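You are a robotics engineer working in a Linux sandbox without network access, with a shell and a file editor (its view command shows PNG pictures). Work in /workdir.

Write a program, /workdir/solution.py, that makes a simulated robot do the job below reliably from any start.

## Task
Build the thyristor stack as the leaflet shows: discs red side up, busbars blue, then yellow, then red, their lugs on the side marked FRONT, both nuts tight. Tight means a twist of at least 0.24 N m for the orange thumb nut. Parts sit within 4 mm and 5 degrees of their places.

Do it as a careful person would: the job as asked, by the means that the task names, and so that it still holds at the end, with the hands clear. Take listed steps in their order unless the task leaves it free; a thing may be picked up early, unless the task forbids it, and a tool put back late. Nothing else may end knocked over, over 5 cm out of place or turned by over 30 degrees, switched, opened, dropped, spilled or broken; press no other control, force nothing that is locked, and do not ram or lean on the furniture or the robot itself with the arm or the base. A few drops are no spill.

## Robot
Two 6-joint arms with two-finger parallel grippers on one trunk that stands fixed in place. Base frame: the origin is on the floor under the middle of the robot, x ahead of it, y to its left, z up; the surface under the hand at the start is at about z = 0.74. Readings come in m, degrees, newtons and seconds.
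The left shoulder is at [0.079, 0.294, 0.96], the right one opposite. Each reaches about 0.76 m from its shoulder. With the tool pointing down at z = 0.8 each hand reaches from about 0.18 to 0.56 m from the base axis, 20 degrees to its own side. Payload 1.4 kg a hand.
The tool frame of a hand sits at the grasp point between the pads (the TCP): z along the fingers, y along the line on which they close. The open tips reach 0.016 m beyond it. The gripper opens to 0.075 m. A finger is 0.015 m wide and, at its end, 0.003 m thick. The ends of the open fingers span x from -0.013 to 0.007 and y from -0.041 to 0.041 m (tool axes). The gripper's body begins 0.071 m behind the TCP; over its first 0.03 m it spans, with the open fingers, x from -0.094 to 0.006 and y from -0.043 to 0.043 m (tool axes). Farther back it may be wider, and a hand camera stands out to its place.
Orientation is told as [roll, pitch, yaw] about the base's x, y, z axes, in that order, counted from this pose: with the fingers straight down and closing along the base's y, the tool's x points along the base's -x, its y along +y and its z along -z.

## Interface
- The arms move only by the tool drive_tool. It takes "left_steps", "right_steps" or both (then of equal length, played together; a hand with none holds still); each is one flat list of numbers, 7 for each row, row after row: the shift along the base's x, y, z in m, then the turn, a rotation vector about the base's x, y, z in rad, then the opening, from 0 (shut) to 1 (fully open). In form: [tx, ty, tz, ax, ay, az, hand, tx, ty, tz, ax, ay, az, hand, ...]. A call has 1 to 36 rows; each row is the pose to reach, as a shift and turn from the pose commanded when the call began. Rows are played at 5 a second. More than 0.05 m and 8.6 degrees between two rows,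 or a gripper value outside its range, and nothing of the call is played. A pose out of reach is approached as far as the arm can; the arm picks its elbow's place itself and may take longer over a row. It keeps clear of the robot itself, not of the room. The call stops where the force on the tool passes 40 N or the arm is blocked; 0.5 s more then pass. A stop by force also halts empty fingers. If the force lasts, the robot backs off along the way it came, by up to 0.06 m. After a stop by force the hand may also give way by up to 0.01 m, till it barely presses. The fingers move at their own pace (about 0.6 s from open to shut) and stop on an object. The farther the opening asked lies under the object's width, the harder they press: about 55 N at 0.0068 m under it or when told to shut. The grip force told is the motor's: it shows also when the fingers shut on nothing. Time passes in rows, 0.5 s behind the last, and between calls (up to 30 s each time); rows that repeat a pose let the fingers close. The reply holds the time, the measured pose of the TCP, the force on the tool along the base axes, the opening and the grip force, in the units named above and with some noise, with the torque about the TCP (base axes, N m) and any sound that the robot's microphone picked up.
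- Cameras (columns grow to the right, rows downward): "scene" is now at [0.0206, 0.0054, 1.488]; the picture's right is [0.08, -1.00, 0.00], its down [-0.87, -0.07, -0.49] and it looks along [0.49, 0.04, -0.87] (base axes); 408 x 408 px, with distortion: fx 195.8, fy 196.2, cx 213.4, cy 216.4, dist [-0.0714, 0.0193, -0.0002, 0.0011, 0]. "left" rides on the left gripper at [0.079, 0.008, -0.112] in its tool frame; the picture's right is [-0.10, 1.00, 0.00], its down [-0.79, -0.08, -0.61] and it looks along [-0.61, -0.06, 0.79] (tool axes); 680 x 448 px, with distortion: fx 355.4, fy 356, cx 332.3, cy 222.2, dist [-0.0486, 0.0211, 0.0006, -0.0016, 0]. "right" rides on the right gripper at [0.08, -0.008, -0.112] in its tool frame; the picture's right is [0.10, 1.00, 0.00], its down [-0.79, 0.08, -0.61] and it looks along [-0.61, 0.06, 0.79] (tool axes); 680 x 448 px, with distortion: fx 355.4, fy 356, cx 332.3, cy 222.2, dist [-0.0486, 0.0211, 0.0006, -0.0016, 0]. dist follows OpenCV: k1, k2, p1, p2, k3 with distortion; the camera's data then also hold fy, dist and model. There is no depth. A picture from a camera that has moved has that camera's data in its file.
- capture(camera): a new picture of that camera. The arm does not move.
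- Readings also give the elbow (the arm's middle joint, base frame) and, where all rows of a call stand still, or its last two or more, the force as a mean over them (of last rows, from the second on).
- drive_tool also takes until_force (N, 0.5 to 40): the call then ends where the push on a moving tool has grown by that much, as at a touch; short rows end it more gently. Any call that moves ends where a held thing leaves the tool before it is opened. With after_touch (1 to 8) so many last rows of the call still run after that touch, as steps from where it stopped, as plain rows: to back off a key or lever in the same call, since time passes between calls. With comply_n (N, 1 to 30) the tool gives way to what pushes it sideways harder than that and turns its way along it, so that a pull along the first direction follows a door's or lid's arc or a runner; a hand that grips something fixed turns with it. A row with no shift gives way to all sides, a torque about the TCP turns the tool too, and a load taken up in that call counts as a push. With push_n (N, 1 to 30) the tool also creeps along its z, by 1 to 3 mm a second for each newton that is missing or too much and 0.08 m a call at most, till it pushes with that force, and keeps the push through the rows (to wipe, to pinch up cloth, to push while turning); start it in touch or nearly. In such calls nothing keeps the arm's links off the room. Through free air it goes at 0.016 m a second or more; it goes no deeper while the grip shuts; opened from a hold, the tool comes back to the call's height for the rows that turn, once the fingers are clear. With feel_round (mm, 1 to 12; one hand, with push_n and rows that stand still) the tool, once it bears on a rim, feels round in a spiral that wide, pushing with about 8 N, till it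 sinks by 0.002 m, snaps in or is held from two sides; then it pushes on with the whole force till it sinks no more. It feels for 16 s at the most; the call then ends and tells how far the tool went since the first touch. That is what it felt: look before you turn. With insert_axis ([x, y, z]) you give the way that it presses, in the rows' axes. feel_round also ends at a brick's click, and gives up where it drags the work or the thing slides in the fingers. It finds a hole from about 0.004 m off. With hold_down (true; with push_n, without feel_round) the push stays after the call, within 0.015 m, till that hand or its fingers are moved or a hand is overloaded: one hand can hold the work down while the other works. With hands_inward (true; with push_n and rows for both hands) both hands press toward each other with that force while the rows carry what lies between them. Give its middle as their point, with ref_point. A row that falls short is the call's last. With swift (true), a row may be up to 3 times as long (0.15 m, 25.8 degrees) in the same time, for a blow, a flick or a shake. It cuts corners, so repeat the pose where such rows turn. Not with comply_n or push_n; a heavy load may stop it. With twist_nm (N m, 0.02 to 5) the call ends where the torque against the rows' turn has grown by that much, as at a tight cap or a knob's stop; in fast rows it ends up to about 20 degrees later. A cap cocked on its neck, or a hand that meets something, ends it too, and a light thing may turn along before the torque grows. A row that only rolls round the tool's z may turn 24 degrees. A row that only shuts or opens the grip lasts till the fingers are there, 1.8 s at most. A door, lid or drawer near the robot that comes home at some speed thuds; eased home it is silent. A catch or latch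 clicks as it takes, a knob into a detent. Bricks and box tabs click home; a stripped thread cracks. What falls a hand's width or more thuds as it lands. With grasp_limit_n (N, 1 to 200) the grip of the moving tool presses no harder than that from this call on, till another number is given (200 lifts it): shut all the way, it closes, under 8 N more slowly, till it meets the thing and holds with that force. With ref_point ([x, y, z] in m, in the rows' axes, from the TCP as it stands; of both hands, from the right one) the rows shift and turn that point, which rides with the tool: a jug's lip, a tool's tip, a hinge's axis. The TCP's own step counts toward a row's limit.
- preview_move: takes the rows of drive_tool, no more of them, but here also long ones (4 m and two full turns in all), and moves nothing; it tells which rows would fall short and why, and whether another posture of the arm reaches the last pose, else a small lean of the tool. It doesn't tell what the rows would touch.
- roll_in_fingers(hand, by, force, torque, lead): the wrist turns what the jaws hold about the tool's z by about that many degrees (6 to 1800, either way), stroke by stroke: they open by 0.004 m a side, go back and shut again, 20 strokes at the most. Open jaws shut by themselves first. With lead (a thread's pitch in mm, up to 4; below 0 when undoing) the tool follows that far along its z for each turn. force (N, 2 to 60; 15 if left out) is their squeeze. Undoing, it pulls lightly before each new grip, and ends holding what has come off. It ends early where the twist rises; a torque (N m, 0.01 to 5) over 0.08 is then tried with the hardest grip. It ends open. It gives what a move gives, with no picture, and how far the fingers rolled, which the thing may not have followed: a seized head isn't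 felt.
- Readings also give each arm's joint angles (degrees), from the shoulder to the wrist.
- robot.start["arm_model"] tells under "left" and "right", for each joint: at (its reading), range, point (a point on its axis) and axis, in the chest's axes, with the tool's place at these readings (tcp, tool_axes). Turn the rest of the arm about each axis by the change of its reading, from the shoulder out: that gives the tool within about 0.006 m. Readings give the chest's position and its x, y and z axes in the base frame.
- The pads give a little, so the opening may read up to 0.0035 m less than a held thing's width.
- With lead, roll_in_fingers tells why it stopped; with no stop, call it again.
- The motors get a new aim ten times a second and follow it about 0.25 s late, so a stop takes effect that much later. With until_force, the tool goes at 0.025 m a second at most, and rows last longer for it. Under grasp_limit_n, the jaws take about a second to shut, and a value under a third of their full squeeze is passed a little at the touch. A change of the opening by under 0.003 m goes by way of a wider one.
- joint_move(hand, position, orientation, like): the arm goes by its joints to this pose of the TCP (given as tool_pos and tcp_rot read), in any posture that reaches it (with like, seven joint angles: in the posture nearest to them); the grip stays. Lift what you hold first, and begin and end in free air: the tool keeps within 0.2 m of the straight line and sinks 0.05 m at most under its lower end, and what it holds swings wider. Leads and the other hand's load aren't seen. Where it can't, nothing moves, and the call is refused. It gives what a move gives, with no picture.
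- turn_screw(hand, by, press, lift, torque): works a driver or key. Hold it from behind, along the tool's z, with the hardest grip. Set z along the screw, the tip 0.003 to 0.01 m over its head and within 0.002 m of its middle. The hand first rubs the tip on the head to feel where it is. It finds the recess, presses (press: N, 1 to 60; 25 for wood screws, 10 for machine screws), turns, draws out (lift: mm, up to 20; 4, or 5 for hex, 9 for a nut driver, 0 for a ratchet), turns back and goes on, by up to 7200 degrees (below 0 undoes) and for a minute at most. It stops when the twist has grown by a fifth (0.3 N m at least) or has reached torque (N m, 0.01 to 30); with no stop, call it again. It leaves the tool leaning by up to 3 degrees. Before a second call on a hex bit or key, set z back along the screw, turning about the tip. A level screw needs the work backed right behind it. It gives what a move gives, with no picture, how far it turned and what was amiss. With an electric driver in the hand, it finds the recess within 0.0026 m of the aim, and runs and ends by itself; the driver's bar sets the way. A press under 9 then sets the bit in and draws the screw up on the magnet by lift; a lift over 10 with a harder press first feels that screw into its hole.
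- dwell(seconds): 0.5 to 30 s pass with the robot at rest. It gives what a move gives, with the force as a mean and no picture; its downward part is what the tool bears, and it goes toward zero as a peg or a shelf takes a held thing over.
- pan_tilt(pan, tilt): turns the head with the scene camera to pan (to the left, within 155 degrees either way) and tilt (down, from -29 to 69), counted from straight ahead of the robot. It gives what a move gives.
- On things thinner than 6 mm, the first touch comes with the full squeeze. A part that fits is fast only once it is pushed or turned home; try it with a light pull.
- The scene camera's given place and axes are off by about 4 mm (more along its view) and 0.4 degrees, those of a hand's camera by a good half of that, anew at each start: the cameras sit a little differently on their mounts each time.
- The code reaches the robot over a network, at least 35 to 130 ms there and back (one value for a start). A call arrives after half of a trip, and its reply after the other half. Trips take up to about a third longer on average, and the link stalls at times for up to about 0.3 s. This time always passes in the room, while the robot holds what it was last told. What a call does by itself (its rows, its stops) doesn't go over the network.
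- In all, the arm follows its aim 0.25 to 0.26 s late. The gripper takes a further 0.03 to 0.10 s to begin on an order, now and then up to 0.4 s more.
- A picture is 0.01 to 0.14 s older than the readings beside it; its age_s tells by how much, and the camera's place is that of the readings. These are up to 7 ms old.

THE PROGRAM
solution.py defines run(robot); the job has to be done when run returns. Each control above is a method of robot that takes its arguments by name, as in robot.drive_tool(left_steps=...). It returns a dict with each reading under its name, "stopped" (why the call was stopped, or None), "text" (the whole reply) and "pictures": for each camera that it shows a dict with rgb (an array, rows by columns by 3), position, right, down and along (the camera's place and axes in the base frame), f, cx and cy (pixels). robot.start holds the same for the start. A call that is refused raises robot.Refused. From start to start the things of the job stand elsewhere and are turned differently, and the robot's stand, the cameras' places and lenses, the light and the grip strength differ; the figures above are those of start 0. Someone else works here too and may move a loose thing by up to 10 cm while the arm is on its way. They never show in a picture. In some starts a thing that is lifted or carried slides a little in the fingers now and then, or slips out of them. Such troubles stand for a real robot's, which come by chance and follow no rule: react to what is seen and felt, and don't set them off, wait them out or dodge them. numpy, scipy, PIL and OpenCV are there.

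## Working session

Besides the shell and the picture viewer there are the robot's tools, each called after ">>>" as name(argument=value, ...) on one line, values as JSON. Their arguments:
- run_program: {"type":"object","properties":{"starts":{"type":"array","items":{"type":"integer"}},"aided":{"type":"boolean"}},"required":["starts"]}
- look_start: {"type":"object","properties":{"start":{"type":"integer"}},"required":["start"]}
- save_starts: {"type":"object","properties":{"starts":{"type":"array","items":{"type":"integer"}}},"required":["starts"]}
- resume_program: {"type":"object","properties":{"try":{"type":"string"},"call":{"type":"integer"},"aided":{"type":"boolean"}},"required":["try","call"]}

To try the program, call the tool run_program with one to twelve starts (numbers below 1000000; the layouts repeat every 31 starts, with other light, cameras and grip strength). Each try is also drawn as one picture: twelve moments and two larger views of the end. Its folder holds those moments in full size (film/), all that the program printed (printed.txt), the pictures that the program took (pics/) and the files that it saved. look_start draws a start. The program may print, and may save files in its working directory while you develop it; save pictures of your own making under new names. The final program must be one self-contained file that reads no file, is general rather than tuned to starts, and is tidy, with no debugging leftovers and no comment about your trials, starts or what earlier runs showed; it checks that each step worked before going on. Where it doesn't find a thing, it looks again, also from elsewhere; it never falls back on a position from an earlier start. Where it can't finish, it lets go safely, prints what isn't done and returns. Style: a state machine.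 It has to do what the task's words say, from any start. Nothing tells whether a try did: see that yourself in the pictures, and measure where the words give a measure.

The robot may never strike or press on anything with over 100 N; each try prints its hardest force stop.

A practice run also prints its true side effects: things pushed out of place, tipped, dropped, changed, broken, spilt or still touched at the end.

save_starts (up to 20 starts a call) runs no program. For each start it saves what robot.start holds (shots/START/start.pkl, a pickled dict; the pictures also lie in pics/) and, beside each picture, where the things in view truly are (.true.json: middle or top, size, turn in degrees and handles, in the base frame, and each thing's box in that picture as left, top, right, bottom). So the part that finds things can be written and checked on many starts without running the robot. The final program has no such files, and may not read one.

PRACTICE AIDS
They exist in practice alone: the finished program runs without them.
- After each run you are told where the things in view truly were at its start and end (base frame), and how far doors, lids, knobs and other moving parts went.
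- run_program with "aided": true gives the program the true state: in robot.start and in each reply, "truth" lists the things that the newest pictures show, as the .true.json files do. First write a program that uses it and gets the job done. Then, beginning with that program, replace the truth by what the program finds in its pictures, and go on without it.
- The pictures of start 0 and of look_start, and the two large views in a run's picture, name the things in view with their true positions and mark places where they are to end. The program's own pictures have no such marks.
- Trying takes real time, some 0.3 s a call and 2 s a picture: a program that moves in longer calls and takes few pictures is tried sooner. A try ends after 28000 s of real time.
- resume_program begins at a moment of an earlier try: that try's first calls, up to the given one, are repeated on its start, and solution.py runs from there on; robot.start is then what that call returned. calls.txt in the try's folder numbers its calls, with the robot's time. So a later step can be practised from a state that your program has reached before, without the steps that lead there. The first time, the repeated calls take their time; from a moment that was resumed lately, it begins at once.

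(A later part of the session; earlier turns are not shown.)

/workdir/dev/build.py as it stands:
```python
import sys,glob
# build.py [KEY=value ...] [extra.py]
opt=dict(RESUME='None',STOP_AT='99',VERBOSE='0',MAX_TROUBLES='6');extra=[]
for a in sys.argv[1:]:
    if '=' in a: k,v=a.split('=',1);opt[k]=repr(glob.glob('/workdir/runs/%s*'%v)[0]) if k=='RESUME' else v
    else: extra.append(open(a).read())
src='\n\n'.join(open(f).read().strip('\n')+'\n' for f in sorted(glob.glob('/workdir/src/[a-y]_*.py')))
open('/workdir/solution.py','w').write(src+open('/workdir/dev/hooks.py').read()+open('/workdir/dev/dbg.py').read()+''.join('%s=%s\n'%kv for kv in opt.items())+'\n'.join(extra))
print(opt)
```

```bash
cd /workdir; python3 dev/build.py; mkdir -p /tmp/mk; cd /tmp/mk; timeout 400 python3 /workdir/dev/mock.py 29 2>&1 | tail -70
```

```text
{'RESUME': 'None', 'STOP_AT': '99', 'VERBOSE': '0', 'MAX_TROUBLES': '6'}
start 29
  SURVEY 2s 
  SEARCH 2s 
  SEARCH 2s 
  SEARCH 2s 
  SEARCH 2s 
  SEARCH 3s 
  SEARCH 3s 
  READ_FOOT 3s 
  CHOOSE 3s 
  FETCH 5s insulator right cost 7.8 lean -20 at [ 0. -0.  7.] w42 from [ 69. -91.]/3 to STACK tilt 0 z 15
  BRING 5s 
  LOWER 5s 
  CHECK 5s 
  CHOOSE 5s 
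  FETCH 5s blue busbar left cost 2.7 lean 48 at [-22. -48.   9.] w18 from [ 193. -100.]/-40 to STACK tilt 0 z 33
  BRING 5s 
  LOWER 6s 
  CHECK 6s 
  CHOOSE 6s 
  FETCH 7s cooling block right cost 7.3 lean 52 at [48.  0. 10.] w56 from [-175. -181.]/-14 to STACK tilt 0 z 36
  BRING 7s 
  LOWER 7s 
  CHECK 7s 
  CHOOSE 7s 
  FETCH 9s disc left cost 5.9 lean 69 at [0. 0. 8.] w50 from [  59. -175.]/-22 to STACK tilt 0 z 58
  BRING 9s 
  LOWER 10s 
  CHECK 10s 
  CHOOSE 10s 
  FETCH 10s yellow busbar left cost 1.8 lean 44 at [  0. -48.   9.] w18 from [191.  11.]/-1 to STACK tilt 0 z 79
  BRING 10s 
  LOWER 11s 
  CHECK 11s 
  CHOOSE 11s 
  FETCH 13s cooling block right cost 7.4 lean 44 at [42. -0. 10.] w56 from [-161.  -88.]/6 to STACK tilt 0 z 82
  BRING 13s 
  LOWER 13s 
  CHECK 14s 
  CHOOSE 14s 
  FETCH 14s disc right cost 4.5 lean 66 at [-0.  0.  8.] w50 from [ -49. -180.]/82 to STACK tilt 0 z 104
  BRING 14s 
  LOWER 15s 
  CHECK 15s 
  CHOOSE 15s 
  FETCH 15s red busbar right cost 2.4 lean 20 at [ 22. -48.  12.] w4 from [193. 110.]/-1 to STACK tilt 0 z 123
  BRING 15s 
  LOWER 16s 
  CHECK 16s 
  CHOOSE 16s 
  TROUBLE no way was found to bring the cooling block to the stack
Trouble: no way was found to bring the cooling block to the stack.
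  RECOVER 19s 
  CHOOSE 19s 
  TROUBLE no way was found to bring the cooling block to the stack
Trouble: no way was found to bring the cooling block to the stack.
  RECOVER 23s 
  CHOOSE 23s 
  TROUBLE no way was found to bring the cooling block to the stack
Trouble: no way was found to bring the cooling block to the stack.
  RECOVER 26s 
  CHOOSE 26s 
  TROUBLE no way was found to bring the cooling block to the stack
  calls 218 rows 990 stack 8 search 6 haul 0 set_aside 0 29s
```

>>> run_program(starts=[0,22], aided=true)

```text
start 0: the program ran to its end; ended at 782 s after 486 calls; force stops 0; side effects: none; picture: runs/018_start0/film.png
truly, at the start (base frame, m): brown insulator middle [0.5, 0.069, 0.749], turned -132.0 degrees; blue-tipped busbar middle [0.346, -0.058, 0.763], turned 152.0 degrees; cooling block middle [0.541, 0.25, 0.752], turned -158.0 degrees; disc thyristor middle [0.462, 0.17, 0.75], turned -149.0 degrees; yellow-tipped busbar middle [0.42, -0.149, 0.762], turned -125.0 degrees; cooling block middle [0.596, 0.146, 0.752], turned -142.0 degrees; disc thyristor middle [0.373, 0.094, 0.75], turned 146.0 degrees; red-tipped busbar middle [0.501, -0.207, 0.762], turned -125.0 degrees; cooling block middle [0.692, 0.11, 0.752], turned -137.0 degrees; brown insulator middle [0.427, 0.022, 0.749], turned 24.0 degrees; clamp bar middle [0.74, 0.024, 0.745], turned -149.0 degrees; orange thumb nut middle [0.677, -0.064, 0.75], turned 118.0 degrees; orange thumb nut middle [0.585, -0.144, 0.75], turned 67.0 degrees; busbar rest middle [0.434, -0.159, 0.745], turned -125.0 degrees; stack foot middle [0.544, -0.021, 0.834], turned -135.0 degrees
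truly, at the end (base frame, m): brown insulator middle [0.5, 0.069, 0.749], turned -132.0 degrees; blue-tipped busbar middle [0.533, -0.009, 0.786], turned -135.0 degrees; cooling block middle [0.348, -0.029, 0.758], turned 55.0 degrees; disc thyristor middle [0.546, -0.022, 0.809], turned -172.0 degrees; yellow-tipped busbar middle [0.534, -0.009, 0.831], turned -135.0 degrees; cooling block middle [0.546, -0.021, 0.789], turned -135.0 degrees; disc thyristor middle [0.546, -0.02, 0.854], turned 180.0 degrees; red-tipped busbar middle [0.533, -0.009, 0.876], turned -135.0 degrees; cooling block middle [0.546, -0.021, 0.834], turned -135.0 degrees; brown insulator middle [0.545, -0.021, 0.765], turned 28.0 degrees; clamp bar middle [0.74, 0.024, 0.745], turned -149.0 degrees; orange thumb nut middle [0.677, -0.064, 0.75], turned 118.0 degrees; orange thumb nut middle [0.585, -0.144, 0.75], turned 67.0 degrees; busbar rest middle [0.434, -0.16, 0.745], turned -125.0 degrees; stack foot middle [0.544, -0.021, 0.834], turned -135.0 degrees; leaflet middle [0.747, -0.233, 0.873], turned -128.0 degrees
truly, parts that move: printer power switch slides from 0 (shut) to 10 (open) mm: 0 at the start, 0 to 0 on the way, 0 at the end
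#243 TROUBLE the cooling block is not seen
Trouble: the cooling block is not seen.
#250 TROUBLE the cooling block is not seen
Trouble: the cooling block is not seen.
#282 TROUBLE the left arm finds no place to look from
Trouble: the left arm finds no place to look from.
#292 TROUBLE the cooling block is not seen
Trouble: the cooling block is not seen.
#418 TROUBLE the right arm was stopped (stopped in row 1 (left hand): the held thing left the tool; the commanded pose is now the measured one)
Trouble: the right arm was stopped (stopped in row 1 (left hand): the held thing left the tool; the commanded pose is now the measured one).
#441 TROUBLE the red busbar slipped out
Trouble: the red busbar slipped out.
#486 TROUBLE the cooling block is not seen

start 22: the program ran to its end; ended at 312 s after 164 calls; force stops 0; side effects: none; picture: runs/018_start22/film.png
truly, at the start (base frame, m): brown insulator middle [0.533, 0.13, 0.749], turned -138.0 degrees; blue-tipped busbar middle [0.385, 0.012, 0.758], turned 125.0 degrees; cooling block middle [0.571, 0.256, 0.752], turned -143.0 degrees; disc thyristor middle [0.477, 0.187, 0.75], turned -153.0 degrees; yellow-tipped busbar middle [0.444, -0.08, 0.762], turned -142.0 degrees; cooling block middle [0.629, 0.183, 0.752], turned -140.0 degrees; disc thyristor middle [0.416, 0.1, 0.75], turned -133.0 degrees; red-tipped busbar middle [0.506, -0.158, 0.762], turned -142.0 degrees; cooling block middle [0.698, 0.133, 0.752], turned -139.0 degrees; brown insulator middle [0.504, 0.055, 0.749], turned -36.0 degrees; clamp bar middle [0.761, 0.077, 0.745], turned -132.0 degrees; orange thumb nut middle [0.691, -0.01, 0.75], turned -154.0 degrees; orange thumb nut middle [0.647, -0.051, 0.75],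 turned -126.0 degrees; busbar rest middle [0.455, -0.093, 0.745], turned -142.0 degrees; stack foot middle [0.58, 0.014, 0.834], turned -135.0 degrees
truly, at the end (base frame, m): brown insulator middle [0.401, 0.038, 0.755], turned 178.0 degrees; blue-tipped busbar middle [0.385, 0.012, 0.758], turned 124.0 degrees; cooling block middle [0.571, 0.256, 0.752], turned -143.0 degrees; disc thyristor middle [0.477, 0.187, 0.75], turned -153.0 degrees; yellow-tipped busbar middle [0.444, -0.08, 0.762], turned -141.0 degrees; cooling block middle [0.629, 0.183, 0.752], turned -140.0 degrees; disc thyristor middle [0.416, 0.101, 0.75], turned -133.0 degrees; red-tipped busbar middle [0.506, -0.158, 0.762], turned -141.0 degrees; cooling block middle [0.698, 0.133, 0.752], turned -139.0 degrees; brown insulator middle [0.37, -0.002, 0.754], turned -133.0 degrees; clamp bar middle [0.761, 0.077, 0.745], turned -132.0 degrees; orange thumb nut middle [0.691, -0.01, 0.75], turned -154.0 degrees; orange thumb nut middle [0.647, -0.051, 0.75], turned -126.0 degrees; busbar rest middle [0.454, -0.094, 0.745], turned -141.0 degrees; stack foot middle [0.58, 0.014, 0.834], turned -135.0 degrees; leaflet middle [0.777, -0.186, 0.873], turned -120.0 degrees
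truly, parts that move: printer power switch slides from 0 (shut) to 10 (open) mm: 0 at the start, 0 to 0 on the way, 0 at the end; print button slides from 0 (shut) to 2 (open) mm: -0 at the start, -0 to -0 on the way, -0 at the end
#48 TROUBLE the insulator slipped out
Trouble: the insulator slipped out.
#65 TROUBLE the insulator is not seen
Trouble: the insulator is not seen.
#76 TROUBLE the insulator is not seen
Trouble: the insulator is not seen.
#84 TROUBLE the insulator is not seen
Trouble: the insulator is not seen.
#117 TROUBLE the insulator slipped out
Trouble: the insulator slipped out.
#145 TROUBLE the left arm finds no place to look from
Trouble: the left arm finds no place to look from.
#164 TROUBLE the insulator is not seen
```

```bash
cd /workdir; cut -c1-230 runs/018_start22/log.txt
```

```text
#0 SURVEY 2s 
#3 SEARCH 10s 
#5  found disc  true-est [-6.57 14.96  0.  ] tilt 0
#5  found cooling block  true-est [-28.82   9.95   0.98] tilt 0
#5  found insulator  true-est [-21.53  16.31  -0.  ] tilt 0
#5  found insulator  true-est [-23.92  20.56  -0.01] tilt 0
#5  found clamp bar  true-est [-32.25  11.33   0.01] tilt 0
#5  found thumb nut  true-est [26.33 13.74  0.  ] tilt 0 z 0.74 yaw -126.0
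#5  found blue busbar  true-est [-19.52  29.23  -5.37] tilt 11
#5  found yellow busbar  true-est [-27.3   29.19  -2.21] tilt 0
#5  found red busbar  true-est [-33.1   28.45  -0.86] tilt 0
#5  found busbar rest  true-est [-26.66  26.54  -0.01] tilt 0
#5  look l seen 10 innov 22.2 cool!0.17/113/2 cool!0.17/113/2 
#5  room mat [-691.13  133.4 ] [-133.04 1135.87] leaflet [-412.24  675.18  740.  ] 16 lost ['foot', 'disc', 'cooling block', 'cooling block', 'thumb nut'] unseen 105
#5 SEARCH 17s 
#7  found foot  true-est [-9.12  8.66  0.52] tilt 0
#7  found thumb nut  true-est [-10.2    8.47  -0.  ] tilt 0 z 0.74 yaw -126.0
#7  look l seen 11 innov 5.9  
#7  room mat [-276.89 -252.54] [275.62 746.88] leaflet [  0.81 286.92   0.24] 15 lost ['disc', 'cooling block', 'cooling block'] unseen 69
#7 SEARCH 24s 
#10  found disc  true-est [-6.24  8.06  0.  ] tilt 0
#10  look r seen 10 innov 10.6 cool!0.19/113/2 cool!0.19/113/2 
#10  room mat [-275.47 -251.07] [275.26 747.36] leaflet [  0.91 286.22   0.1 ] 15 lost ['cooling block', 'cooling block'] unseen 50
#10 SEARCH 33s 
#13  found cooling block  true-est [-6.88  8.54  0.94] tilt 0
#13  look r seen 8 innov 8.2 cool!0.19/104/12 
#13  room mat [-274.76 -250.97] [276.1  747.52] leaflet [  1.15 286.     0.09] 15 lost ['cooling block'] unseen 34
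#13 SEARCH 41s 
#16  look l seen 11 innov 1.6 cool!0.29/58/20 
#16  room mat [-274.73 -250.83] [276.11 747.67] leaflet [  0.97 286.26   0.15] 15 lost ['cooling block'] unseen 24
#16 SEARCH 53s 
#19  found cooling block  true-est [-6.88 11.08  0.92] tilt 0
#19  look l seen 12 innov 5.0 busb!0.51/119/2 
#19  room mat [-274.96 -250.81] [276.32 747.93] leaflet [  0.74 286.85   0.04] 15 lost [] unseen 21
#19 SEARCH 60s 
#19 READ_FOOT 60s 
#22  look l seen 11 innov 0.8  
#22  lettered True shown 1.00 [16.42 34.14 51.69]
#22 CHOOSE 67s 
#22 FETCH 70s insulator left cost 13.1 lean 10 at [ 0. -0.  6.] w42 from [ -49. -115.]/40 to [ 111. -214.]/27
#24  look l seen 10 innov 2.4  | insu 0.74/61/2 true-est [-7.62 11.22 -0.03] tilt 0
#26  look l seen 8 innov 0.5 clam!0.50/24/4 | insu 0.67/61/2 true-est [-7.61 11.48 -0.06] tilt 0
#30  look l seen 10 innov 0.9  | insu 0.75/48/1 true-est [-7.34 11.38 -0.65] tilt 1 inhand [ 0.13  0.15 -1.1  -1.48  0.55 -0.  ]
#30 SET_ASIDE 91s 
#37  look l seen 9 innov 1.1 busb!0.56/52/1 | insu 0.70/61/0 true-est [-7.78 11.21 -0.07] tilt 0
#37 CHOOSE 110s 
#37 FETCH 112s insulator left cost 10.4 lean 61 at [ 0.  0. 12.] w42 from [ 110. -214.]/27 to STACK tilt 0 z 19
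#39  found insulator moved 110 true-est [-114.26  -12.31    0.2 ] tilt 0
#39  look l seen 10 innov 1.4  | insu 0.73/64/5 true-est [-7.34 11.1  -0.23] tilt 0
#39 CHOOSE 120s 
#39 FETCH 122s insulator left cost 10.5 lean 61 at [ 0.  0. 12.] w42 from [ 109. -214.]/27 to STACK tilt 0 z 19
#41  look l seen 9 innov 0.3 insu!0.43/42/17 | insu 0.81/64/3 true-est [-7.21 11.03 -0.22] tilt 0
#46  look l seen 6 innov 0.5 yell!0.63/41/4 insu!0.34/64/23 | insu 0.77/44/2 true-est [-8.81 10.03 -0.19] tilt 0 inhand [ 0.26 -0.15 -2.44  0.16 -0.09 -0.13]
#46 BRING 138s 
#48   STOP stopped in row 9 (left hand): the held thing left the tool; the commanded pose is now the measured one
#48 TROUBLE the insulator slipped out
#48 RECOVER 151s 
#48 AFTER_DROP 151s 
#49 CHOOSE 152s 
#49 SEARCH 152s 
#52  found insulator moved 110 true-est [-7.25 11.65  0.01] tilt 0
#52  look l seen 11 innov 1.1 busb!0.50/117/3 insu!0.56/61/5 | insu 0.56/61/5 true-est [  -5.5    46.07 8950.88] tilt 0
#52  room mat [-275.31 -250.83] [277.02 748.51] leaflet [  0.75 287.36  -0.88] 15 lost ['insulator'] unseen 104
#52 SEARCH 163s 
#54  look l seen 13 innov 0.8 busb!0.58/69/14 insu!0.48/52/2 | insu 0.48/52/2 true-est [ -10.13   45.05 8950.88] tilt 0
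#54  room mat [-275.44 -250.7 ] [276.28 748.31] leaflet [  0.46 287.63  -0.83] 15 lost ['insulator'] unseen 56
#54 SEARCH 170s 
#57  look r seen 8 innov 6.3 insu!0.46/59/6 | insu 0.46/59/6 true-est [ -10.1    45.17 8950.88] tilt 0
#57  room mat [-275.57 -250.88] [276.53 748.34] leaflet [  0.41 287.61  -0.82] 15 lost ['insulator'] unseen 43
#57 SEARCH 180s 
#60  look r seen 9 innov 0.9 busb!0.51/124/3 insu!0.40/47/2 | insu 0.40/47/2 true-est [  -9.76   43.82 8950.89] tilt 0
#60  room mat [-275.27 -250.78] [276.28 748.13] leaflet [  0.21 287.82  -0.76] 15 lost ['insulator'] unseen 31
#60 SEARCH 188s 
#63  found insulator  true-est [-9.54  7.73  6.02] tilt 155
#63  look l seen 12 innov 0.6 busb!0.42/131/2 | insu 0.61/61/0 true-est [-9.54  7.73  6.02] tilt 155
#63  room mat [-275.28 -250.83] [276.29 748.1 ] leaflet [  0.17 287.86  -0.79] 15 lost [] unseen 27
#63 SEARCH 197s 
#63 CHOOSE 197s 
#63 FETCH 199s insulator left cost 16.4 lean 61 at [-0. -0. 12.] w42 from [ 112. -141.]/38 to STACK tilt 0 z 19
#65  found yellow busbar moved 66 true-est [-30.63 -50.42   7.05] tilt 0
#65  look l seen 10 innov 0.5 insu!0.19/54/4 | insu 0.19/54/4 true-est [-9.52  7.77  6.02] tilt 155
#65 TROUBLE the insulator is not seen
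#65 RECOVER 207s 
#70 CHOOSE 218s 
#70 SEARCH 218s 
#72  found insulator  true-est [-6.41 11.54  5.98] tilt 155
#72  look l seen 12 innov 0.3 busb!0.61/70/9 | insu 0.67/61/2 true-est [-6.41 11.54  5.98] tilt 155
#72  room mat [-275.34 -250.87] [276.76 748.35] leaflet [  0.27 287.92  -0.96] 15 lost [] unseen 104
#72 SEARCH 224s 
#72 CHOOSE 224s 
#72 FETCH 226s insulator left cost 17.8 lean 61 at [-0.  0. 12.] w42 from [ 109. -145.]/34 to STACK tilt 0 z 19
#76  look l seen 11 innov 0.8 busb!0.42/88/4 insu!0.32/47/7 | insu 0.32/47/7 true-est [-6.44 11.53  5.98] tilt 155
#76 TROUBLE the insulator is not seen
#76 RECOVER 238s 
#80 CHOOSE 247s 
#80 SEARCH 247s 
#82  found yellow busbar moved 76 true-est [-7.01  8.07  0.96] tilt 0
#82  found insulator  true-est [-12.46   5.52   6.  ] tilt 155
#82  look l seen 13 innov 0.4 busb!0.51/118/1 | insu 0.62/61/2 true-est [-12.46   5.52   6.  ] tilt 155
#82  room mat [-275.36 -250.98] [277.02 748.41] leaflet [  0.42 287.88  -1.04] 15 lost [] unseen 104
#82 SEARCH 253s 
#82 CHOOSE 253s 
#82 FETCH 255s insulator left cost 16.5 lean 61 at [ 0.  0. 12.] w42 from [ 115. -139.]/36 to STACK tilt 0 z 19
#84  look l seen 8 innov 0.7 busb!0.29/96/2 insu!0.34/65/33 yell!0.54/46/11 | insu 0.34/65/33 true-est [-12.48   5.52   6.  ] tilt 155
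#84 TROUBLE the insulator is not seen
#84 RECOVER 264s 
#87 CHOOSE 271s 
#87 SEARCH 271s 
#89  found insulator  true-est [-6.65 11.71  5.99] tilt 155
#89  look l seen 13 innov 0.3 busb!0.63/79/7 | insu 0.72/61/1 true-est [-6.65 11.71  5.99] tilt 155
#89  room mat [-275.29 -250.91] [277.02 748.44] leaflet [  0.35 288.02  -1.11] 15 lost [] unseen 104
#89 SEARCH 277s 
#89 CHOOSE 277s 
#89 FETCH 280s insulator left cost 18.8 lean -12 at [ 0. -0.  7.] w42 from [ 25. -83.]/47 to [ 205. -204.]/-80
#91  look l seen 5 innov 1.7 insu!0.43/58/12 | insu 0.76/59/2 true-est [-6.22 11.13 -0.14] tilt 0
#97  look l seen 5 innov 0.5 insu!0.45/55/1 | insu 0.77/53/1 true-est [-5.24 11.34  0.56] tilt 1 inhand [-0.09 -0.17 -2.3  -0.06  0.71 -0.02]
#97 SET_ASIDE 301s 
#104  look l seen 5 innov 1.6 insu!0.51/41/1 | insu 0.71/59/0 true-est [-8.33  9.74 -0.01] tilt 0
#104 CHOOSE 326s 
#104 FETCH 328s insulator left cost 14.1 lean 61 at [ 0.  0. 12.] w42 from [ 206. -205.]/-80 to STACK tilt 0 z 19
#106  found yellow busbar moved 109 true-est [-85.64 -66.53   4.49] tilt 0
#106  look l seen 5 innov 0.4 insu!0.30/27/1 | insu 0.76/63/10 true-est [-8.18  9.51 -0.34] tilt 0
#106 CHOOSE 338s 
#106 FETCH 339s insulator left cost 15.5 lean 61 at [ 0.  0. 12.] w42 from [ 206. -204.]/-80 to STACK tilt 0 z 19
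#108  look l seen 4 innov 0.5 red !0.43/35/7 | insu 0.75/63/4 true-est [-8.1   9.44 -0.44] tilt 0
#115  look l seen 5 innov 0.5 insu!0.31/48/16 | insu 0.71/31/1 true-est [-7.73  9.48 -0.65] tilt 1 inhand [-0.69  0.44  0.44 -0.38  0.18  0.12]
#115 BRING 357s 
#117   STOP stopped in row 10 (left hand): the held thing left the tool; the commanded pose is now the measured one
#117 TROUBLE the insulator slipped out
#117 RECOVER 367s 
#117 AFTER_DROP 367s 
#118 CHOOSE 369s 
#118 SEARCH 369s 
#121  found yellow busbar moved 84 true-est [-7.75  9.92 -3.05] tilt 0
#121  look r seen 10 innov 0.8 insu!0.37/60/12 
#121  room mat [-275.27 -251.17] [277.25 748.3 ] leaflet [  0.51 287.97  -1.14] 15 lost ['insulator'] unseen 104
#121 SEARCH 378s 
#123  look r seen 10 innov 0.9 busb!0.42/84/0 insu!0.35/57/6 
#123  room mat [-275.27 -251.13] [277.09 748.26] leaflet [  0.38 287.74  -1.08] 15 lost ['insulator'] unseen 57
#123 SEARCH 382s 
#126  look l seen 9 innov 0.9  
#126  room mat [-275.24 -251.11] [277.06 748.25] leaflet [  0.4  287.71  -1.03] 15 lost ['insulator'] unseen 50
#126 SEARCH 391s 
#128  look l seen 8 innov 1.5 busb!0.56/68/1 
#128  room mat [-275.3  -251.09] [277.1  748.32] leaflet [  0.43 287.72  -0.92] 15 lost ['insulator'] unseen 45
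#128 SEARCH 397s 
#131  look r seen 9 innov 0.7 insu!0.41/58/11 
#131  room mat [-275.23 -251.05] [277.1  748.32] leaflet [  0.52 287.69  -0.94] 15 lost ['insulator'] unseen 38
#131 SEARCH 406s 
#134  look r seen 13 innov 0.2 insu!0.47/51/4 
#134  room mat [-275.1 -250.9] [276.75 748.19] leaflet [  0.36 287.75  -0.83] 15 lost ['insulator'] unseen 34
#134 SEARCH 414s 
#137  look l seen 6 innov 0.5  
#137  room mat [-275.24 -250.98] [276.99 748.32] leaflet [  0.43 287.77  -0.79] 15 lost ['insulator'] unseen 20
#137 SEARCH 421s 
#139  look l seen 9 innov 1.0 busb!0.52/115/2 insu!0.52/61/5 insu!0.56/52/2 | insu 0.56/52/2 true-est [  38.44  -13.78 8905.18] tilt 11
#139  room mat [-275.29 -251.12] [277.   748.22] leaflet [  0.41 287.78  -0.82] 15 lost ['insulator'] unseen 13
#139 SEARCH 428s 
#142  look r seen 6 innov 0.7  
#142  room mat [-275.21 -251.1 ] [276.97 748.18] leaflet [  0.41 287.74  -0.77] 15 lost ['insulator'] unseen 6
#142 SEARCH 436s 
#144  look r seen 4 innov 1.6 insu!0.21/66/6 | insu 0.21/66/6 true-est [  37.92  -15.92 8905.18] tilt 11
#144  room mat [-275.01 -250.97] [276.54 747.96] leaflet [  0.27 287.68  -0.72] 15 lost ['insulator'] unseen 3
#144 SEARCH 443s 
#145 TROUBLE the left arm finds no place to look from
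#145 RECOVER 448s 
#148 CHOOSE 451s 
#148 SEARCH 451s 
#150  found insulator moved 3 true-est [-4.94  9.75  6.  ] tilt 155
#150  look l seen 9 innov 1.0  
#150  room mat [-274.98 -251.03] [276.83 748.04] leaflet [  0.34 287.69  -0.72] 15 lost ['insulator'] unseen 104
#150 SEARCH 457s 
#153  look r seen 10 innov 0.4 insu!0.47/58/8 
#153  room mat [-275.01 -250.99] [276.82 748.08] leaflet [  0.33 287.69  -0.53] 15 lost ['insulator'] unseen 83
#153 SEARCH 467s 
#156  look r seen 8 innov 0.9 insu!0.36/56/12 
#156  room mat [-274.99 -250.98] [276.83 748.09] leaflet [  0.35 287.66  -0.54] 15 lost ['insulator'] unseen 54
#156 SEARCH 472s 
#159  look l seen 10 innov 0.6  
#159  room mat [-274.99 -250.95] [276.84 748.12] leaflet [  0.36 287.68  -0.55] 15 lost ['insulator'] unseen 41
#159 SEARCH 481s 
#162  found insulator  true-est [-11.12   7.34   4.99] tilt 11
#162  look l seen 11 innov 2.0 insu!0.68/34/0 | insu 0.63/49/5 true-est [-11.12   7.34   4.99] tilt 11
#162  room mat [-275.01 -250.96] [276.77 748.07] leaflet [  0.32 287.65  -0.51] 15 lost [] unseen 30
#162 SEARCH 488s 
#162 CHOOSE 488s 
#162 FETCH 489s insulator left cost 15.0 lean 61 at [ 0.  0. 12.] w42 from [ 164. -135.]/-54 to STACK tilt 0 z 19
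#164  look l seen 10 innov 0.9 insu!0.42/60/16 insu!0.45/51/7 | insu 0.42/60/16 true-est [-11.04   7.43   4.99] tilt 11
#164 TROUBLE the insulator is not seen
```

View /workdir/runs/018_start22/film.png

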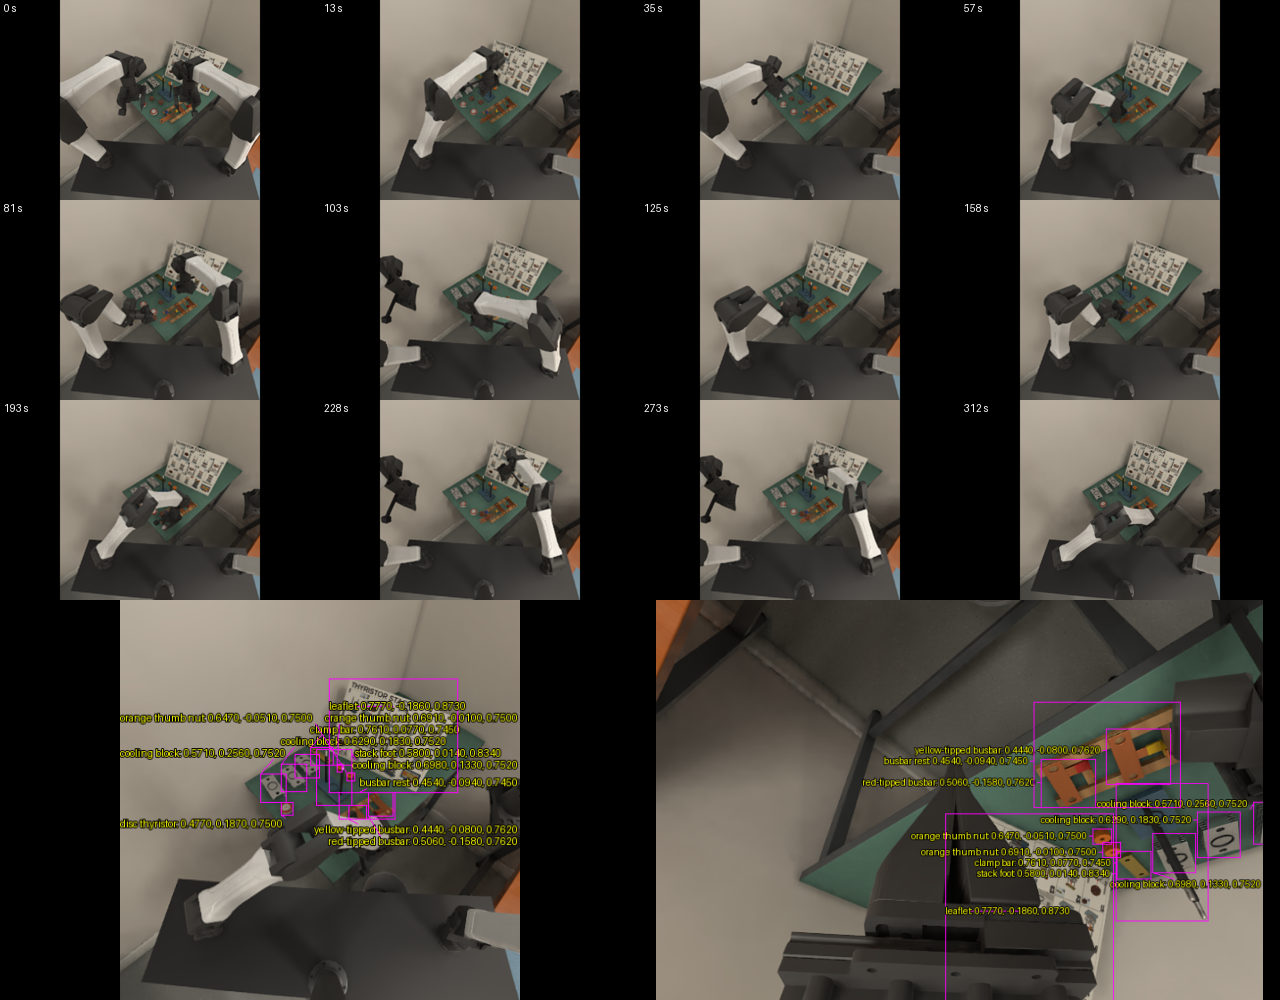

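```bash
cd /workdir; grep -v ' room ' runs/018_start0/log.txt | cut -c1-200 | sed -n '18,400p' | grep -v -E '^#[0-9]+ (CHOOSE|BRING|LOWER|CHECK)' | awk -F'[# ]' '$2>=195'
```

```text
#197  look l seen 6 innov 1.1 busb!0.43/105/2 insu!0.40/20/1 | yell 0.97/40/1 true-est [-1.44 -5.3  -0.55] tilt 0 inhand [-0.24  1.46  0.69 -0.18  0.12  0.16]
#200  look r seen 10 innov 0.3  | yell 0.73/49/3 true-est [ 0.72 -4.84 -0.51] tilt 0 inhand [-0.11  0.76  0.9  -0.05 -0.1  -0.04]
#201  look l seen 6 innov 0.6 busb!0.24/82/2 thum!0.87/23/1 | yell 0.88/40/1 true-est [-0.02 -5.5  -0.55] tilt 0 inhand [-0.2   0.99  0.75 -0.25 -0.03  0.04]
#203  look r seen 10 innov 0.0  | yell 0.88/48/3 true-est [-1.57 -5.91 -0.75] tilt 0 inhand [-0.22  0.35  1.28 -0.35 -0.02  0.06]
#204  look l seen 6 innov 0.6 busb!0.25/87/1 thum!0.87/23/1 | yell 0.95/40/1 true-est [-0.75 -5.79 -0.17] tilt 0 inhand [-0.23  0.79  0.82 -0.37  0.04 -0.  ]
#213  wiggle 2.0 [-0.32  2.57  6.42  0.48  0.05 -0.14] -> [-0.11  2.04  6.57  0.68  0.06 -0.34]
#214  wiggle 4.0 [-0.11  2.04  6.57  0.68  0.06 -0.34] -> [-0.69  3.26  6.65  0.77 -0.09 -0.07]
#215  look r seen 8 innov 0.1  | yell 0.85/41/3 true-est [-1.85 -5.24 -1.65] tilt 3 inhand [-0.13  0.18  0.37 -0.9  -0.01 -0.07]
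#216  look l seen 8 innov 1.4 busb!0.51/111/0 insu!0.52/21/0 | yell 0.89/37/6 true-est [-0.92 -5.63 -0.58] tilt 3 inhand [-0.1  -0.26 -2.23 -3.64 -0.   -0.08]
#220  look l seen 10 innov 1.1 insu!0.36/25/1 | yell 0.70/43/1 true-est [-1.38 -4.74 -0.39] tilt 0
#221  look r seen 8 innov 0.1 disc!0.52/27/0 | yell 0.82/55/0 true-est [-1.4  -4.84 -0.4 ] tilt 0
#221 FETCH 608s cooling block left cost 7.9 lean 35 at [-0.  0.  9.] w56 from [-190. -194.]/-23 to [ 141. -131.]/-165
#225  look l seen 3 innov 0.7  | cool 0.87/94/2 true-est [-0.02 -6.11  1.06] tilt 0
#230  look l seen 3 innov 0.5  | cool 0.85/93/1 true-est [-0.08 -5.13  0.71] tilt 1 inhand [ 0.62  0.   -1.73  0.04  0.06 -0.13]
#230 SET_ASIDE 625s 
#238  look l seen 2 innov 0.4 cool!0.33/98/3 | cool 0.33/98/3 true-est [ 1.41 -4.25  8.  ] tilt 14
#238 FETCH 649s cooling block right cost 4.5 lean 56 at [-34.   0.  10.] w56 from [ 141. -131.]/-165 to STACK tilt 0 z 82
#243  look r seen 8 innov 0.5 disc!0.53/38/0 disc!0.57/28/1 cool!0.31/93/10 | cool 0.31/93/10 true-est [ 1.41 -4.26  8.  ] tilt 14
#243 TROUBLE the cooling block is not seen
#243 RECOVER 661s 
#247 FETCH 669s cooling block right cost 5.5 lean 56 at [-24.   0.  10.] w56 from [ 141. -131.]/-165 to STACK tilt 0 z 82
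#250  look r seen 9 innov 0.4 insu!0.46/41/0 cool!0.19/94/5 | cool 0.19/94/5 true-est [ 1.42 -4.26  8.  ] tilt 14
#250 TROUBLE the cooling block is not seen
#250 RECOVER 676s 
#253 SEARCH 683s 
#255  look r seen 8 innov 0.7 busb!0.50/126/1 cool!0.53/113/1 | cool 0.53/113/1 true-est [  12.33  -11.89 9006.99] tilt 12
#255 SEARCH 688s 
#257  look r seen 7 innov 0.7 busb!0.61/49/6 cool!0.38/66/3 | cool 0.38/66/3 true-est [  12.08  -12.05 9006.99] tilt 12
#257 SEARCH 693s 
#260  look l seen 5 innov 1.2 busb!0.46/127/1 cool!0.51/113/6 | cool 0.51/113/6 true-est [  12.05  -11.81 9006.99] tilt 12
#260 SEARCH 702s 
#263  look l seen 9 innov 0.6 cool!0.39/113/1 | cool 0.39/113/1 true-est [  12.23  -11.21 9006.99] tilt 12
#263 SEARCH 708s 
#266  look r seen 11 innov 0.3 cool!0.26/107/7 | cool 0.26/107/7 true-est [   7.82  -10.92 9006.99] tilt 12
#266 SEARCH 717s 
#269  look r seen 10 innov 0.8 busb!0.36/131/1 
#269 SEARCH 723s 
#272  look l seen 8 innov 0.8 busb!0.56/125/5 cool!0.43/113/1 | cool 0.43/113/1 true-est [   4.09  -11.18 9007.  ] tilt 12
#272 SEARCH 731s 
#275  look l seen 3 innov 1.9 cool!0.39/97/0 | cool 0.39/97/0 true-est [   4.27  -11.38 9007.  ] tilt 12
#275 SEARCH 737s 
#278  found busbar rest moved 113 true-est [-0.18 -7.86  0.08] tilt 0
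#278  look r seen 8 innov 0.1 cool!0.12/113/1 | cool 0.12/113/1 true-est [   5.21  -12.14 9006.99] tilt 12
#278 SEARCH 745s 
#281  look r seen 11 innov 0.3 insu!0.39/31/2 
#281 SEARCH 750s 
#282 TROUBLE the left arm finds no place to look from
#282 RECOVER 753s 
#284 SEARCH 756s 
#286  look l seen 8 innov 0.2 busb!0.47/134/2 cool!0.50/113/0 | cool 0.50/113/0 true-est [   1.67  -11.28 9007.  ] tilt 12
#286 SEARCH 761s 
#289  found cooling block  true-est [ 3.52 -2.43  6.92] tilt 12
#289  look r seen 9 innov 0.2 busb!0.50/125/1 | cool 0.65/101/1 true-est [ 3.52 -2.43  6.92] tilt 12
#289 SEARCH 768s 
#289 FETCH 768s cooling block right cost 8.0 lean 48 at [-34.  -0.  10.] w56 from [ 140. -136.]/-170 to STACK tilt 0 z 82
#292  look r seen 11 innov 0.2 cool!0.26/111/25 insu!0.47/32/3 | cool 0.26/111/25 true-est [ 3.54 -2.49  6.92] tilt 12
#292 TROUBLE the cooling block is not seen
#292 RECOVER 774s 
#295 SEARCH 779s 
#297  look r seen 10 innov 0.4 cool!0.47/113/5 | cool 0.47/113/5 true-est [   0.28   -9.6  9006.92] tilt 12
#297 SEARCH 784s 
#299  look r seen 3 innov 1.0 busb!0.42/132/1 cool!0.60/110/2 | cool 0.60/110/2 true-est [   0.42   -9.93 9006.92] tilt 12
#299 SEARCH 788s 
#302  look l seen 8 innov 0.4 busb!0.44/135/1 cool!0.23/105/18 | cool 0.23/105/18 true-est [  -2.94   -7.27 9006.92] tilt 12
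#302 SEARCH 795s 
#305  look l seen 12 innov 0.3 cool!0.18/113/9 | cool 0.18/113/9 true-est [  -5.33   -5.93 9006.92] tilt 12
#305 SEARCH 801s 
#308  look r seen 11 innov 0.9 cool!0.19/113/11 | cool 0.19/113/11 true-est [  -3.62   -7.19 9006.92] tilt 12
#308 SEARCH 808s 
#310  look r seen 11 innov 1.4  
#310 SEARCH 812s 
#313  look l seen 4 innov 0.3 cool!0.23/104/9 | cool 0.23/104/9 true-est [  -3.54   -9.82 9006.92] tilt 12
#313 SEARCH 818s 
#316  look l seen 4 innov 0.8 cool!0.18/95/11 | cool 0.18/95/11 true-est [  -1.35   -9.21 9006.92] tilt 12
#316 SEARCH 824s 
#319  look r seen 9 innov 0.7  
#319 SEARCH 830s 
#321  look r seen 0 innov 0.0 cool!0.27/113/5 | cool 0.27/113/5 true-est [  -1.01  -10.34 9006.92] tilt 12
#321 SEARCH 834s 
#321 HAUL 835s cooling block left cost 15.4 from [-197.   12.]/-2 to [-137.  -86.]/-64 joints [-20.33  62.74  58.56  -7.78   2.4   -6.33]
#323  look l seen 3 innov 1.0 cool!0.38/95/11 | cool 0.81/111/2 true-est [-1.01 -6.82  1.19] tilt 0
#326  look l seen 4 innov 0.3 cool!0.27/95/19 | cool 0.81/103/1 true-est [-0.93 -6.92  1.21] tilt 0
#334  look l seen 8 innov 1.2 disc!0.64/56/2 insu!0.39/38/2 cool!0.19/107/10 | cool 0.86/113/9 true-est [ 1.28 -7.56  1.31] tilt 0
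#334 FETCH 863s cooling block left cost 14.6 lean 28 at [-0. -0.  9.] w56 from [-153.  -94.]/-39 to [ -72. -178.]/-1
#337  look l seen 4 innov 1.0 cool!0.23/82/8 | cool 0.86/94/6 true-est [ 1.08 -5.68  1.19] tilt 0
#344  look l seen 4 innov 0.4 cool!0.15/79/14 | cool 0.83/95/2 true-est [ 0.11 -5.3   1.56] tilt 1 inhand [ 1.64 -0.25  1.4  -0.29  0.25 -0.27]
#344 SET_ASIDE 878s 
#351  look l seen 3 innov 0.4 cool!0.20/88/7 | cool 0.91/94/2 true-est [-0.01 -4.29  0.78] tilt 0
#351 FETCH 890s cooling block right cost 6.7 lean 48 at [42.  0. 10.] w56 from [ -70. -178.]/-1 to STACK tilt 0 z 82
#355  look r seen 3 innov 1.9 cool!0.36/86/4 | cool 0.82/101/4 true-est [-0.25 -4.39  0.82] tilt 0
#361  look r seen 3 innov 1.3 cool!0.32/113/4 | cool 0.59/76/1 true-est [ 1.93 -5.65  1.08] tilt 1 inhand [-2.13  0.18 -0.46 -0.3  -0.43 -0.28]
#364  look l seen 10 innov 0.8  | cool 0.77/104/3 true-est [-0.62 -6.16  1.32] tilt 0 inhand [-0.85  0.14 -0.24 -0.29 -0.31 -0.23]
#365  look r seen 4 innov 1.2 cool!0.20/105/4 | cool 0.55/74/0 true-est [-0.32 -5.41  0.51] tilt 0 inhand [-0.6   0.19 -0.5  -0.29 -0.26 -0.2 ]
#367  look l seen 10 innov 0.0  | cool 0.78/104/2 true-est [-0.18 -5.5   0.88] tilt 0 inhand [-0.58  0.2  -1.14 -0.4  -0.53 -0.23]
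#368  look r seen 4 innov 0.5 cool!0.22/109/16 | cool 0.62/74/2 true-est [ 0.25 -5.18  0.75] tilt 0 inhand [-0.48  0.14 -0.54 -0.4  -0.3  -0.18]
#380  look r seen 11 innov 0.3 cool!0.15/113/28 | cool 0.74/72/1 true-est [ 0.69 -4.7   0.91] tilt 0
#381  look l seen 8 innov 0.1  | cool 0.87/102/4 true-est [ 0.2  -4.34  0.94] tilt 0
#381 FETCH 953s disc right cost 4.6 lean 60 at [-0.  0.  8.] w50 from [  41. -203.]/46 to STACK tilt 1 z 104
#384  look r seen 8 innov 1.1 red !0.36/22/2 yell!0.38/29/0 insu!0.49/65/0 thum!0.59/27/8 | disc 0.64/64/7 true-est [ 0.53 -4.18 -0.11] tilt 0
#390  look r seen 9 innov 0.8 red !0.50/20/7 insu!0.52/54/0 thum!0.56/32/13 cool!0.50/42/25 | disc 0.80/35/0 true-est [ 0.44 -4.36 -1.33] tilt 0 inhand [ 0.26  1.2  -0.66  0.48 -0.21 -0.01]
#395  look l seen 9 innov 0.8  | disc 0.71/31/2 true-est [-1.84 -6.43  0.06] tilt 1 inhand [ 0.15  0.25 -0.6   0.56 -0.23 -0.03]
#396  look r seen 4 innov 1.1 cool!0.24/54/28 | disc 0.73/26/0 true-est [-1.16 -5.16 -0.69] tilt 1 inhand [ 0.16  0.24 -0.85  0.11 -0.08 -0.04]
#398  look l seen 9 innov 0.0  | disc 0.65/31/1 true-est [-1.36 -5.48  0.26] tilt 1 inhand [ 0.09 -0.17 -0.9   0.33  0.01 -0.06]
#399  look r seen 7 innov 0.5 cool!0.28/103/31 | disc 0.81/26/0 true-est [-1.17 -4.84 -0.15] tilt 1 inhand [ 0.12 -0.31 -0.93 -0.15  0.1  -0.08]
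#402  wiggle 2.5 [0.87 0.13 2.25 0.28 0.03 0.04] -> [-0.11  0.94  2.86  0.28 -0.02  0.33]
#406  look r seen 1 innov 0.1  | disc 0.00/0/inf true-est [-1.15 -4.38 -0.06] tilt 0
#407  look l seen 10 innov 0.2  | disc 0.77/62/1 true-est [-0.03 -5.46  0.3 ] tilt 0
#407 FETCH 1014s red busbar left cost 1.8 lean 48 at [ 22. -48.   9.] w18 from [159. 118.]/10 to STACK tilt 0 z 124
#411  look l seen 2 innov 0.7 busb!0.51/61/15 | red  0.81/52/1 true-est [-1.17 -3.75 -0.4 ] tilt 0
#417  look l seen 2 innov 1.4 busb!0.38/61/20 cool!0.14/59/23 | red  0.70/47/24 true-est [  2.48 -16.48 -26.79] tilt 0 inhand [  0.28  -2.12 -15.7  -10.82   0.31  -0.29]
#418   STOP stopped in row 1 (left hand): the held thing left the tool; the commanded pose is now the measured one
#418 TROUBLE the right arm was stopped (stopped in row 1 (left hand): the held thing left the tool; the commanded pose is now the measured one)
#418 RECOVER 1034s 
#418 AFTER_DROP 1034s 
#419 SEARCH 1035s 
#422  found cooling block  true-est [ 4.34 -2.49  6.95] tilt 12
#422  look r seen 6 innov 0.4 blue!0.64/25/3 busb!0.58/89/8 
#422 SEARCH 1044s 
#424  found red busbar  true-est [-0.76 -3.12 -1.47] tilt 0
#424  look r seen 7 innov 0.8 busb!0.49/142/5 | red  0.89/61/1 true-est [-0.76 -3.12 -1.47] tilt 0
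#424 SEARCH 1048s 
#424 FETCH 1048s red busbar left cost 2.0 lean 44 at [ 22. -48.   9.] w18 from [164. 107.]/8 to STACK tilt 0 z 124
#430  look l seen 2 innov 0.6 busb!0.51/53/9 | red  0.76/55/4 true-est [-0.54 -3.45 -0.71] tilt 0
#435  look l seen 2 innov 0.4 busb!0.39/83/20 | red  0.85/52/1 true-est [-0.58 -3.48 -0.65] tilt 0
#439  look l seen 2 innov 0.9 busb!0.65/72/18 | red  0.85/34/2 true-est [ 0.16 -4.44 -0.95] tilt 0 inhand [-0.84  1.28 -1.39 -0.06 -0.22  0.64]
#441   STOP stopped in row 9 (left hand): the held thing left the tool; the commanded pose is now the measured one
#441 TROUBLE the red busbar slipped out
#441 RECOVER 1077s 
#441 AFTER_DROP 1077s 
#443 SEARCH 1079s 
#446  found red busbar  true-est [-0.59 -3.88  0.25] tilt 0
#446  look r seen 4 innov 0.3 cool!0.56/113/1 busb!0.52/144/6 | red  0.97/58/1 true-est [-0.59 -3.88  0.25] tilt 0
#446 SEARCH 1085s 
#446 FETCH 1086s red busbar left cost 3.6 lean 35 at [ 22. -48.   8.] w18 from [121.  11.]/18 to STACK tilt 0 z 124
#452  look l seen 7 innov 0.8 insu!0.48/33/0 busb!0.64/126/21 | red  0.90/52/10 true-est [-0.51 -3.78 -0.55] tilt 0
#455  look l seen 7 innov 0.5 disc!0.62/29/3 insu!0.39/33/0 | red  0.90/48/3 true-est [-0.43 -3.71 -0.56] tilt 0
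#459  look l seen 10 innov 0.5  | red  0.93/30/1 true-est [ 0.14 -4.64 -0.78] tilt 1 inhand [ 0.2   1.95 -0.1   0.27 -0.05 -0.15]
#462  look r seen 9 innov 0.3  | red  0.94/49/2 true-est [ 1.29 -3.97 -0.1 ] tilt 1 inhand [ 0.33  1.45 -0.33 -0.25  0.07 -0.27]
#463  look l seen 5 innov 0.8 busb!0.67/83/13 | red  0.73/30/0 true-est [ 0.4  -4.39 -0.53] tilt 1 inhand [ 0.32  1.64 -0.24 -0.15  0.05 -0.2 ]
#467  look r seen 9 innov 0.1  | red  0.90/50/0 true-est [ 0.19 -4.35 -0.7 ] tilt 0 inhand [ 0.36  1.53 -0.4  -0.38  0.07 -0.25]
#468  look l seen 5 innov 0.3 busb!0.63/82/12 | red  0.70/30/0 true-est [ 0.16 -4.22 -0.56] tilt 0 inhand [ 0.32  1.6  -0.2  -0.18  0.07 -0.23]
#480  look l seen 11 innov 0.8  | red  0.75/36/0 true-est [ 0.08 -3.59 -0.66] tilt 0
#481  look r seen 8 innov 0.1  | red  0.93/57/1 true-est [ 0.15 -4.49 -0.33] tilt 0
#481 FETCH 1145s cooling block right cost 4.4 lean 35 at [15. -0.  9.] w56 from [ 141. -135.]/-170 to STACK tilt 0 z 127
#486  look r seen 6 innov 0.4 busb!0.91/22/11 cool!0.35/99/2 insu!0.42/24/0 | cool 0.35/99/2 true-est [ 3.63 -2.07  6.91] tilt 12
#486 TROUBLE the cooling block is not seen
```

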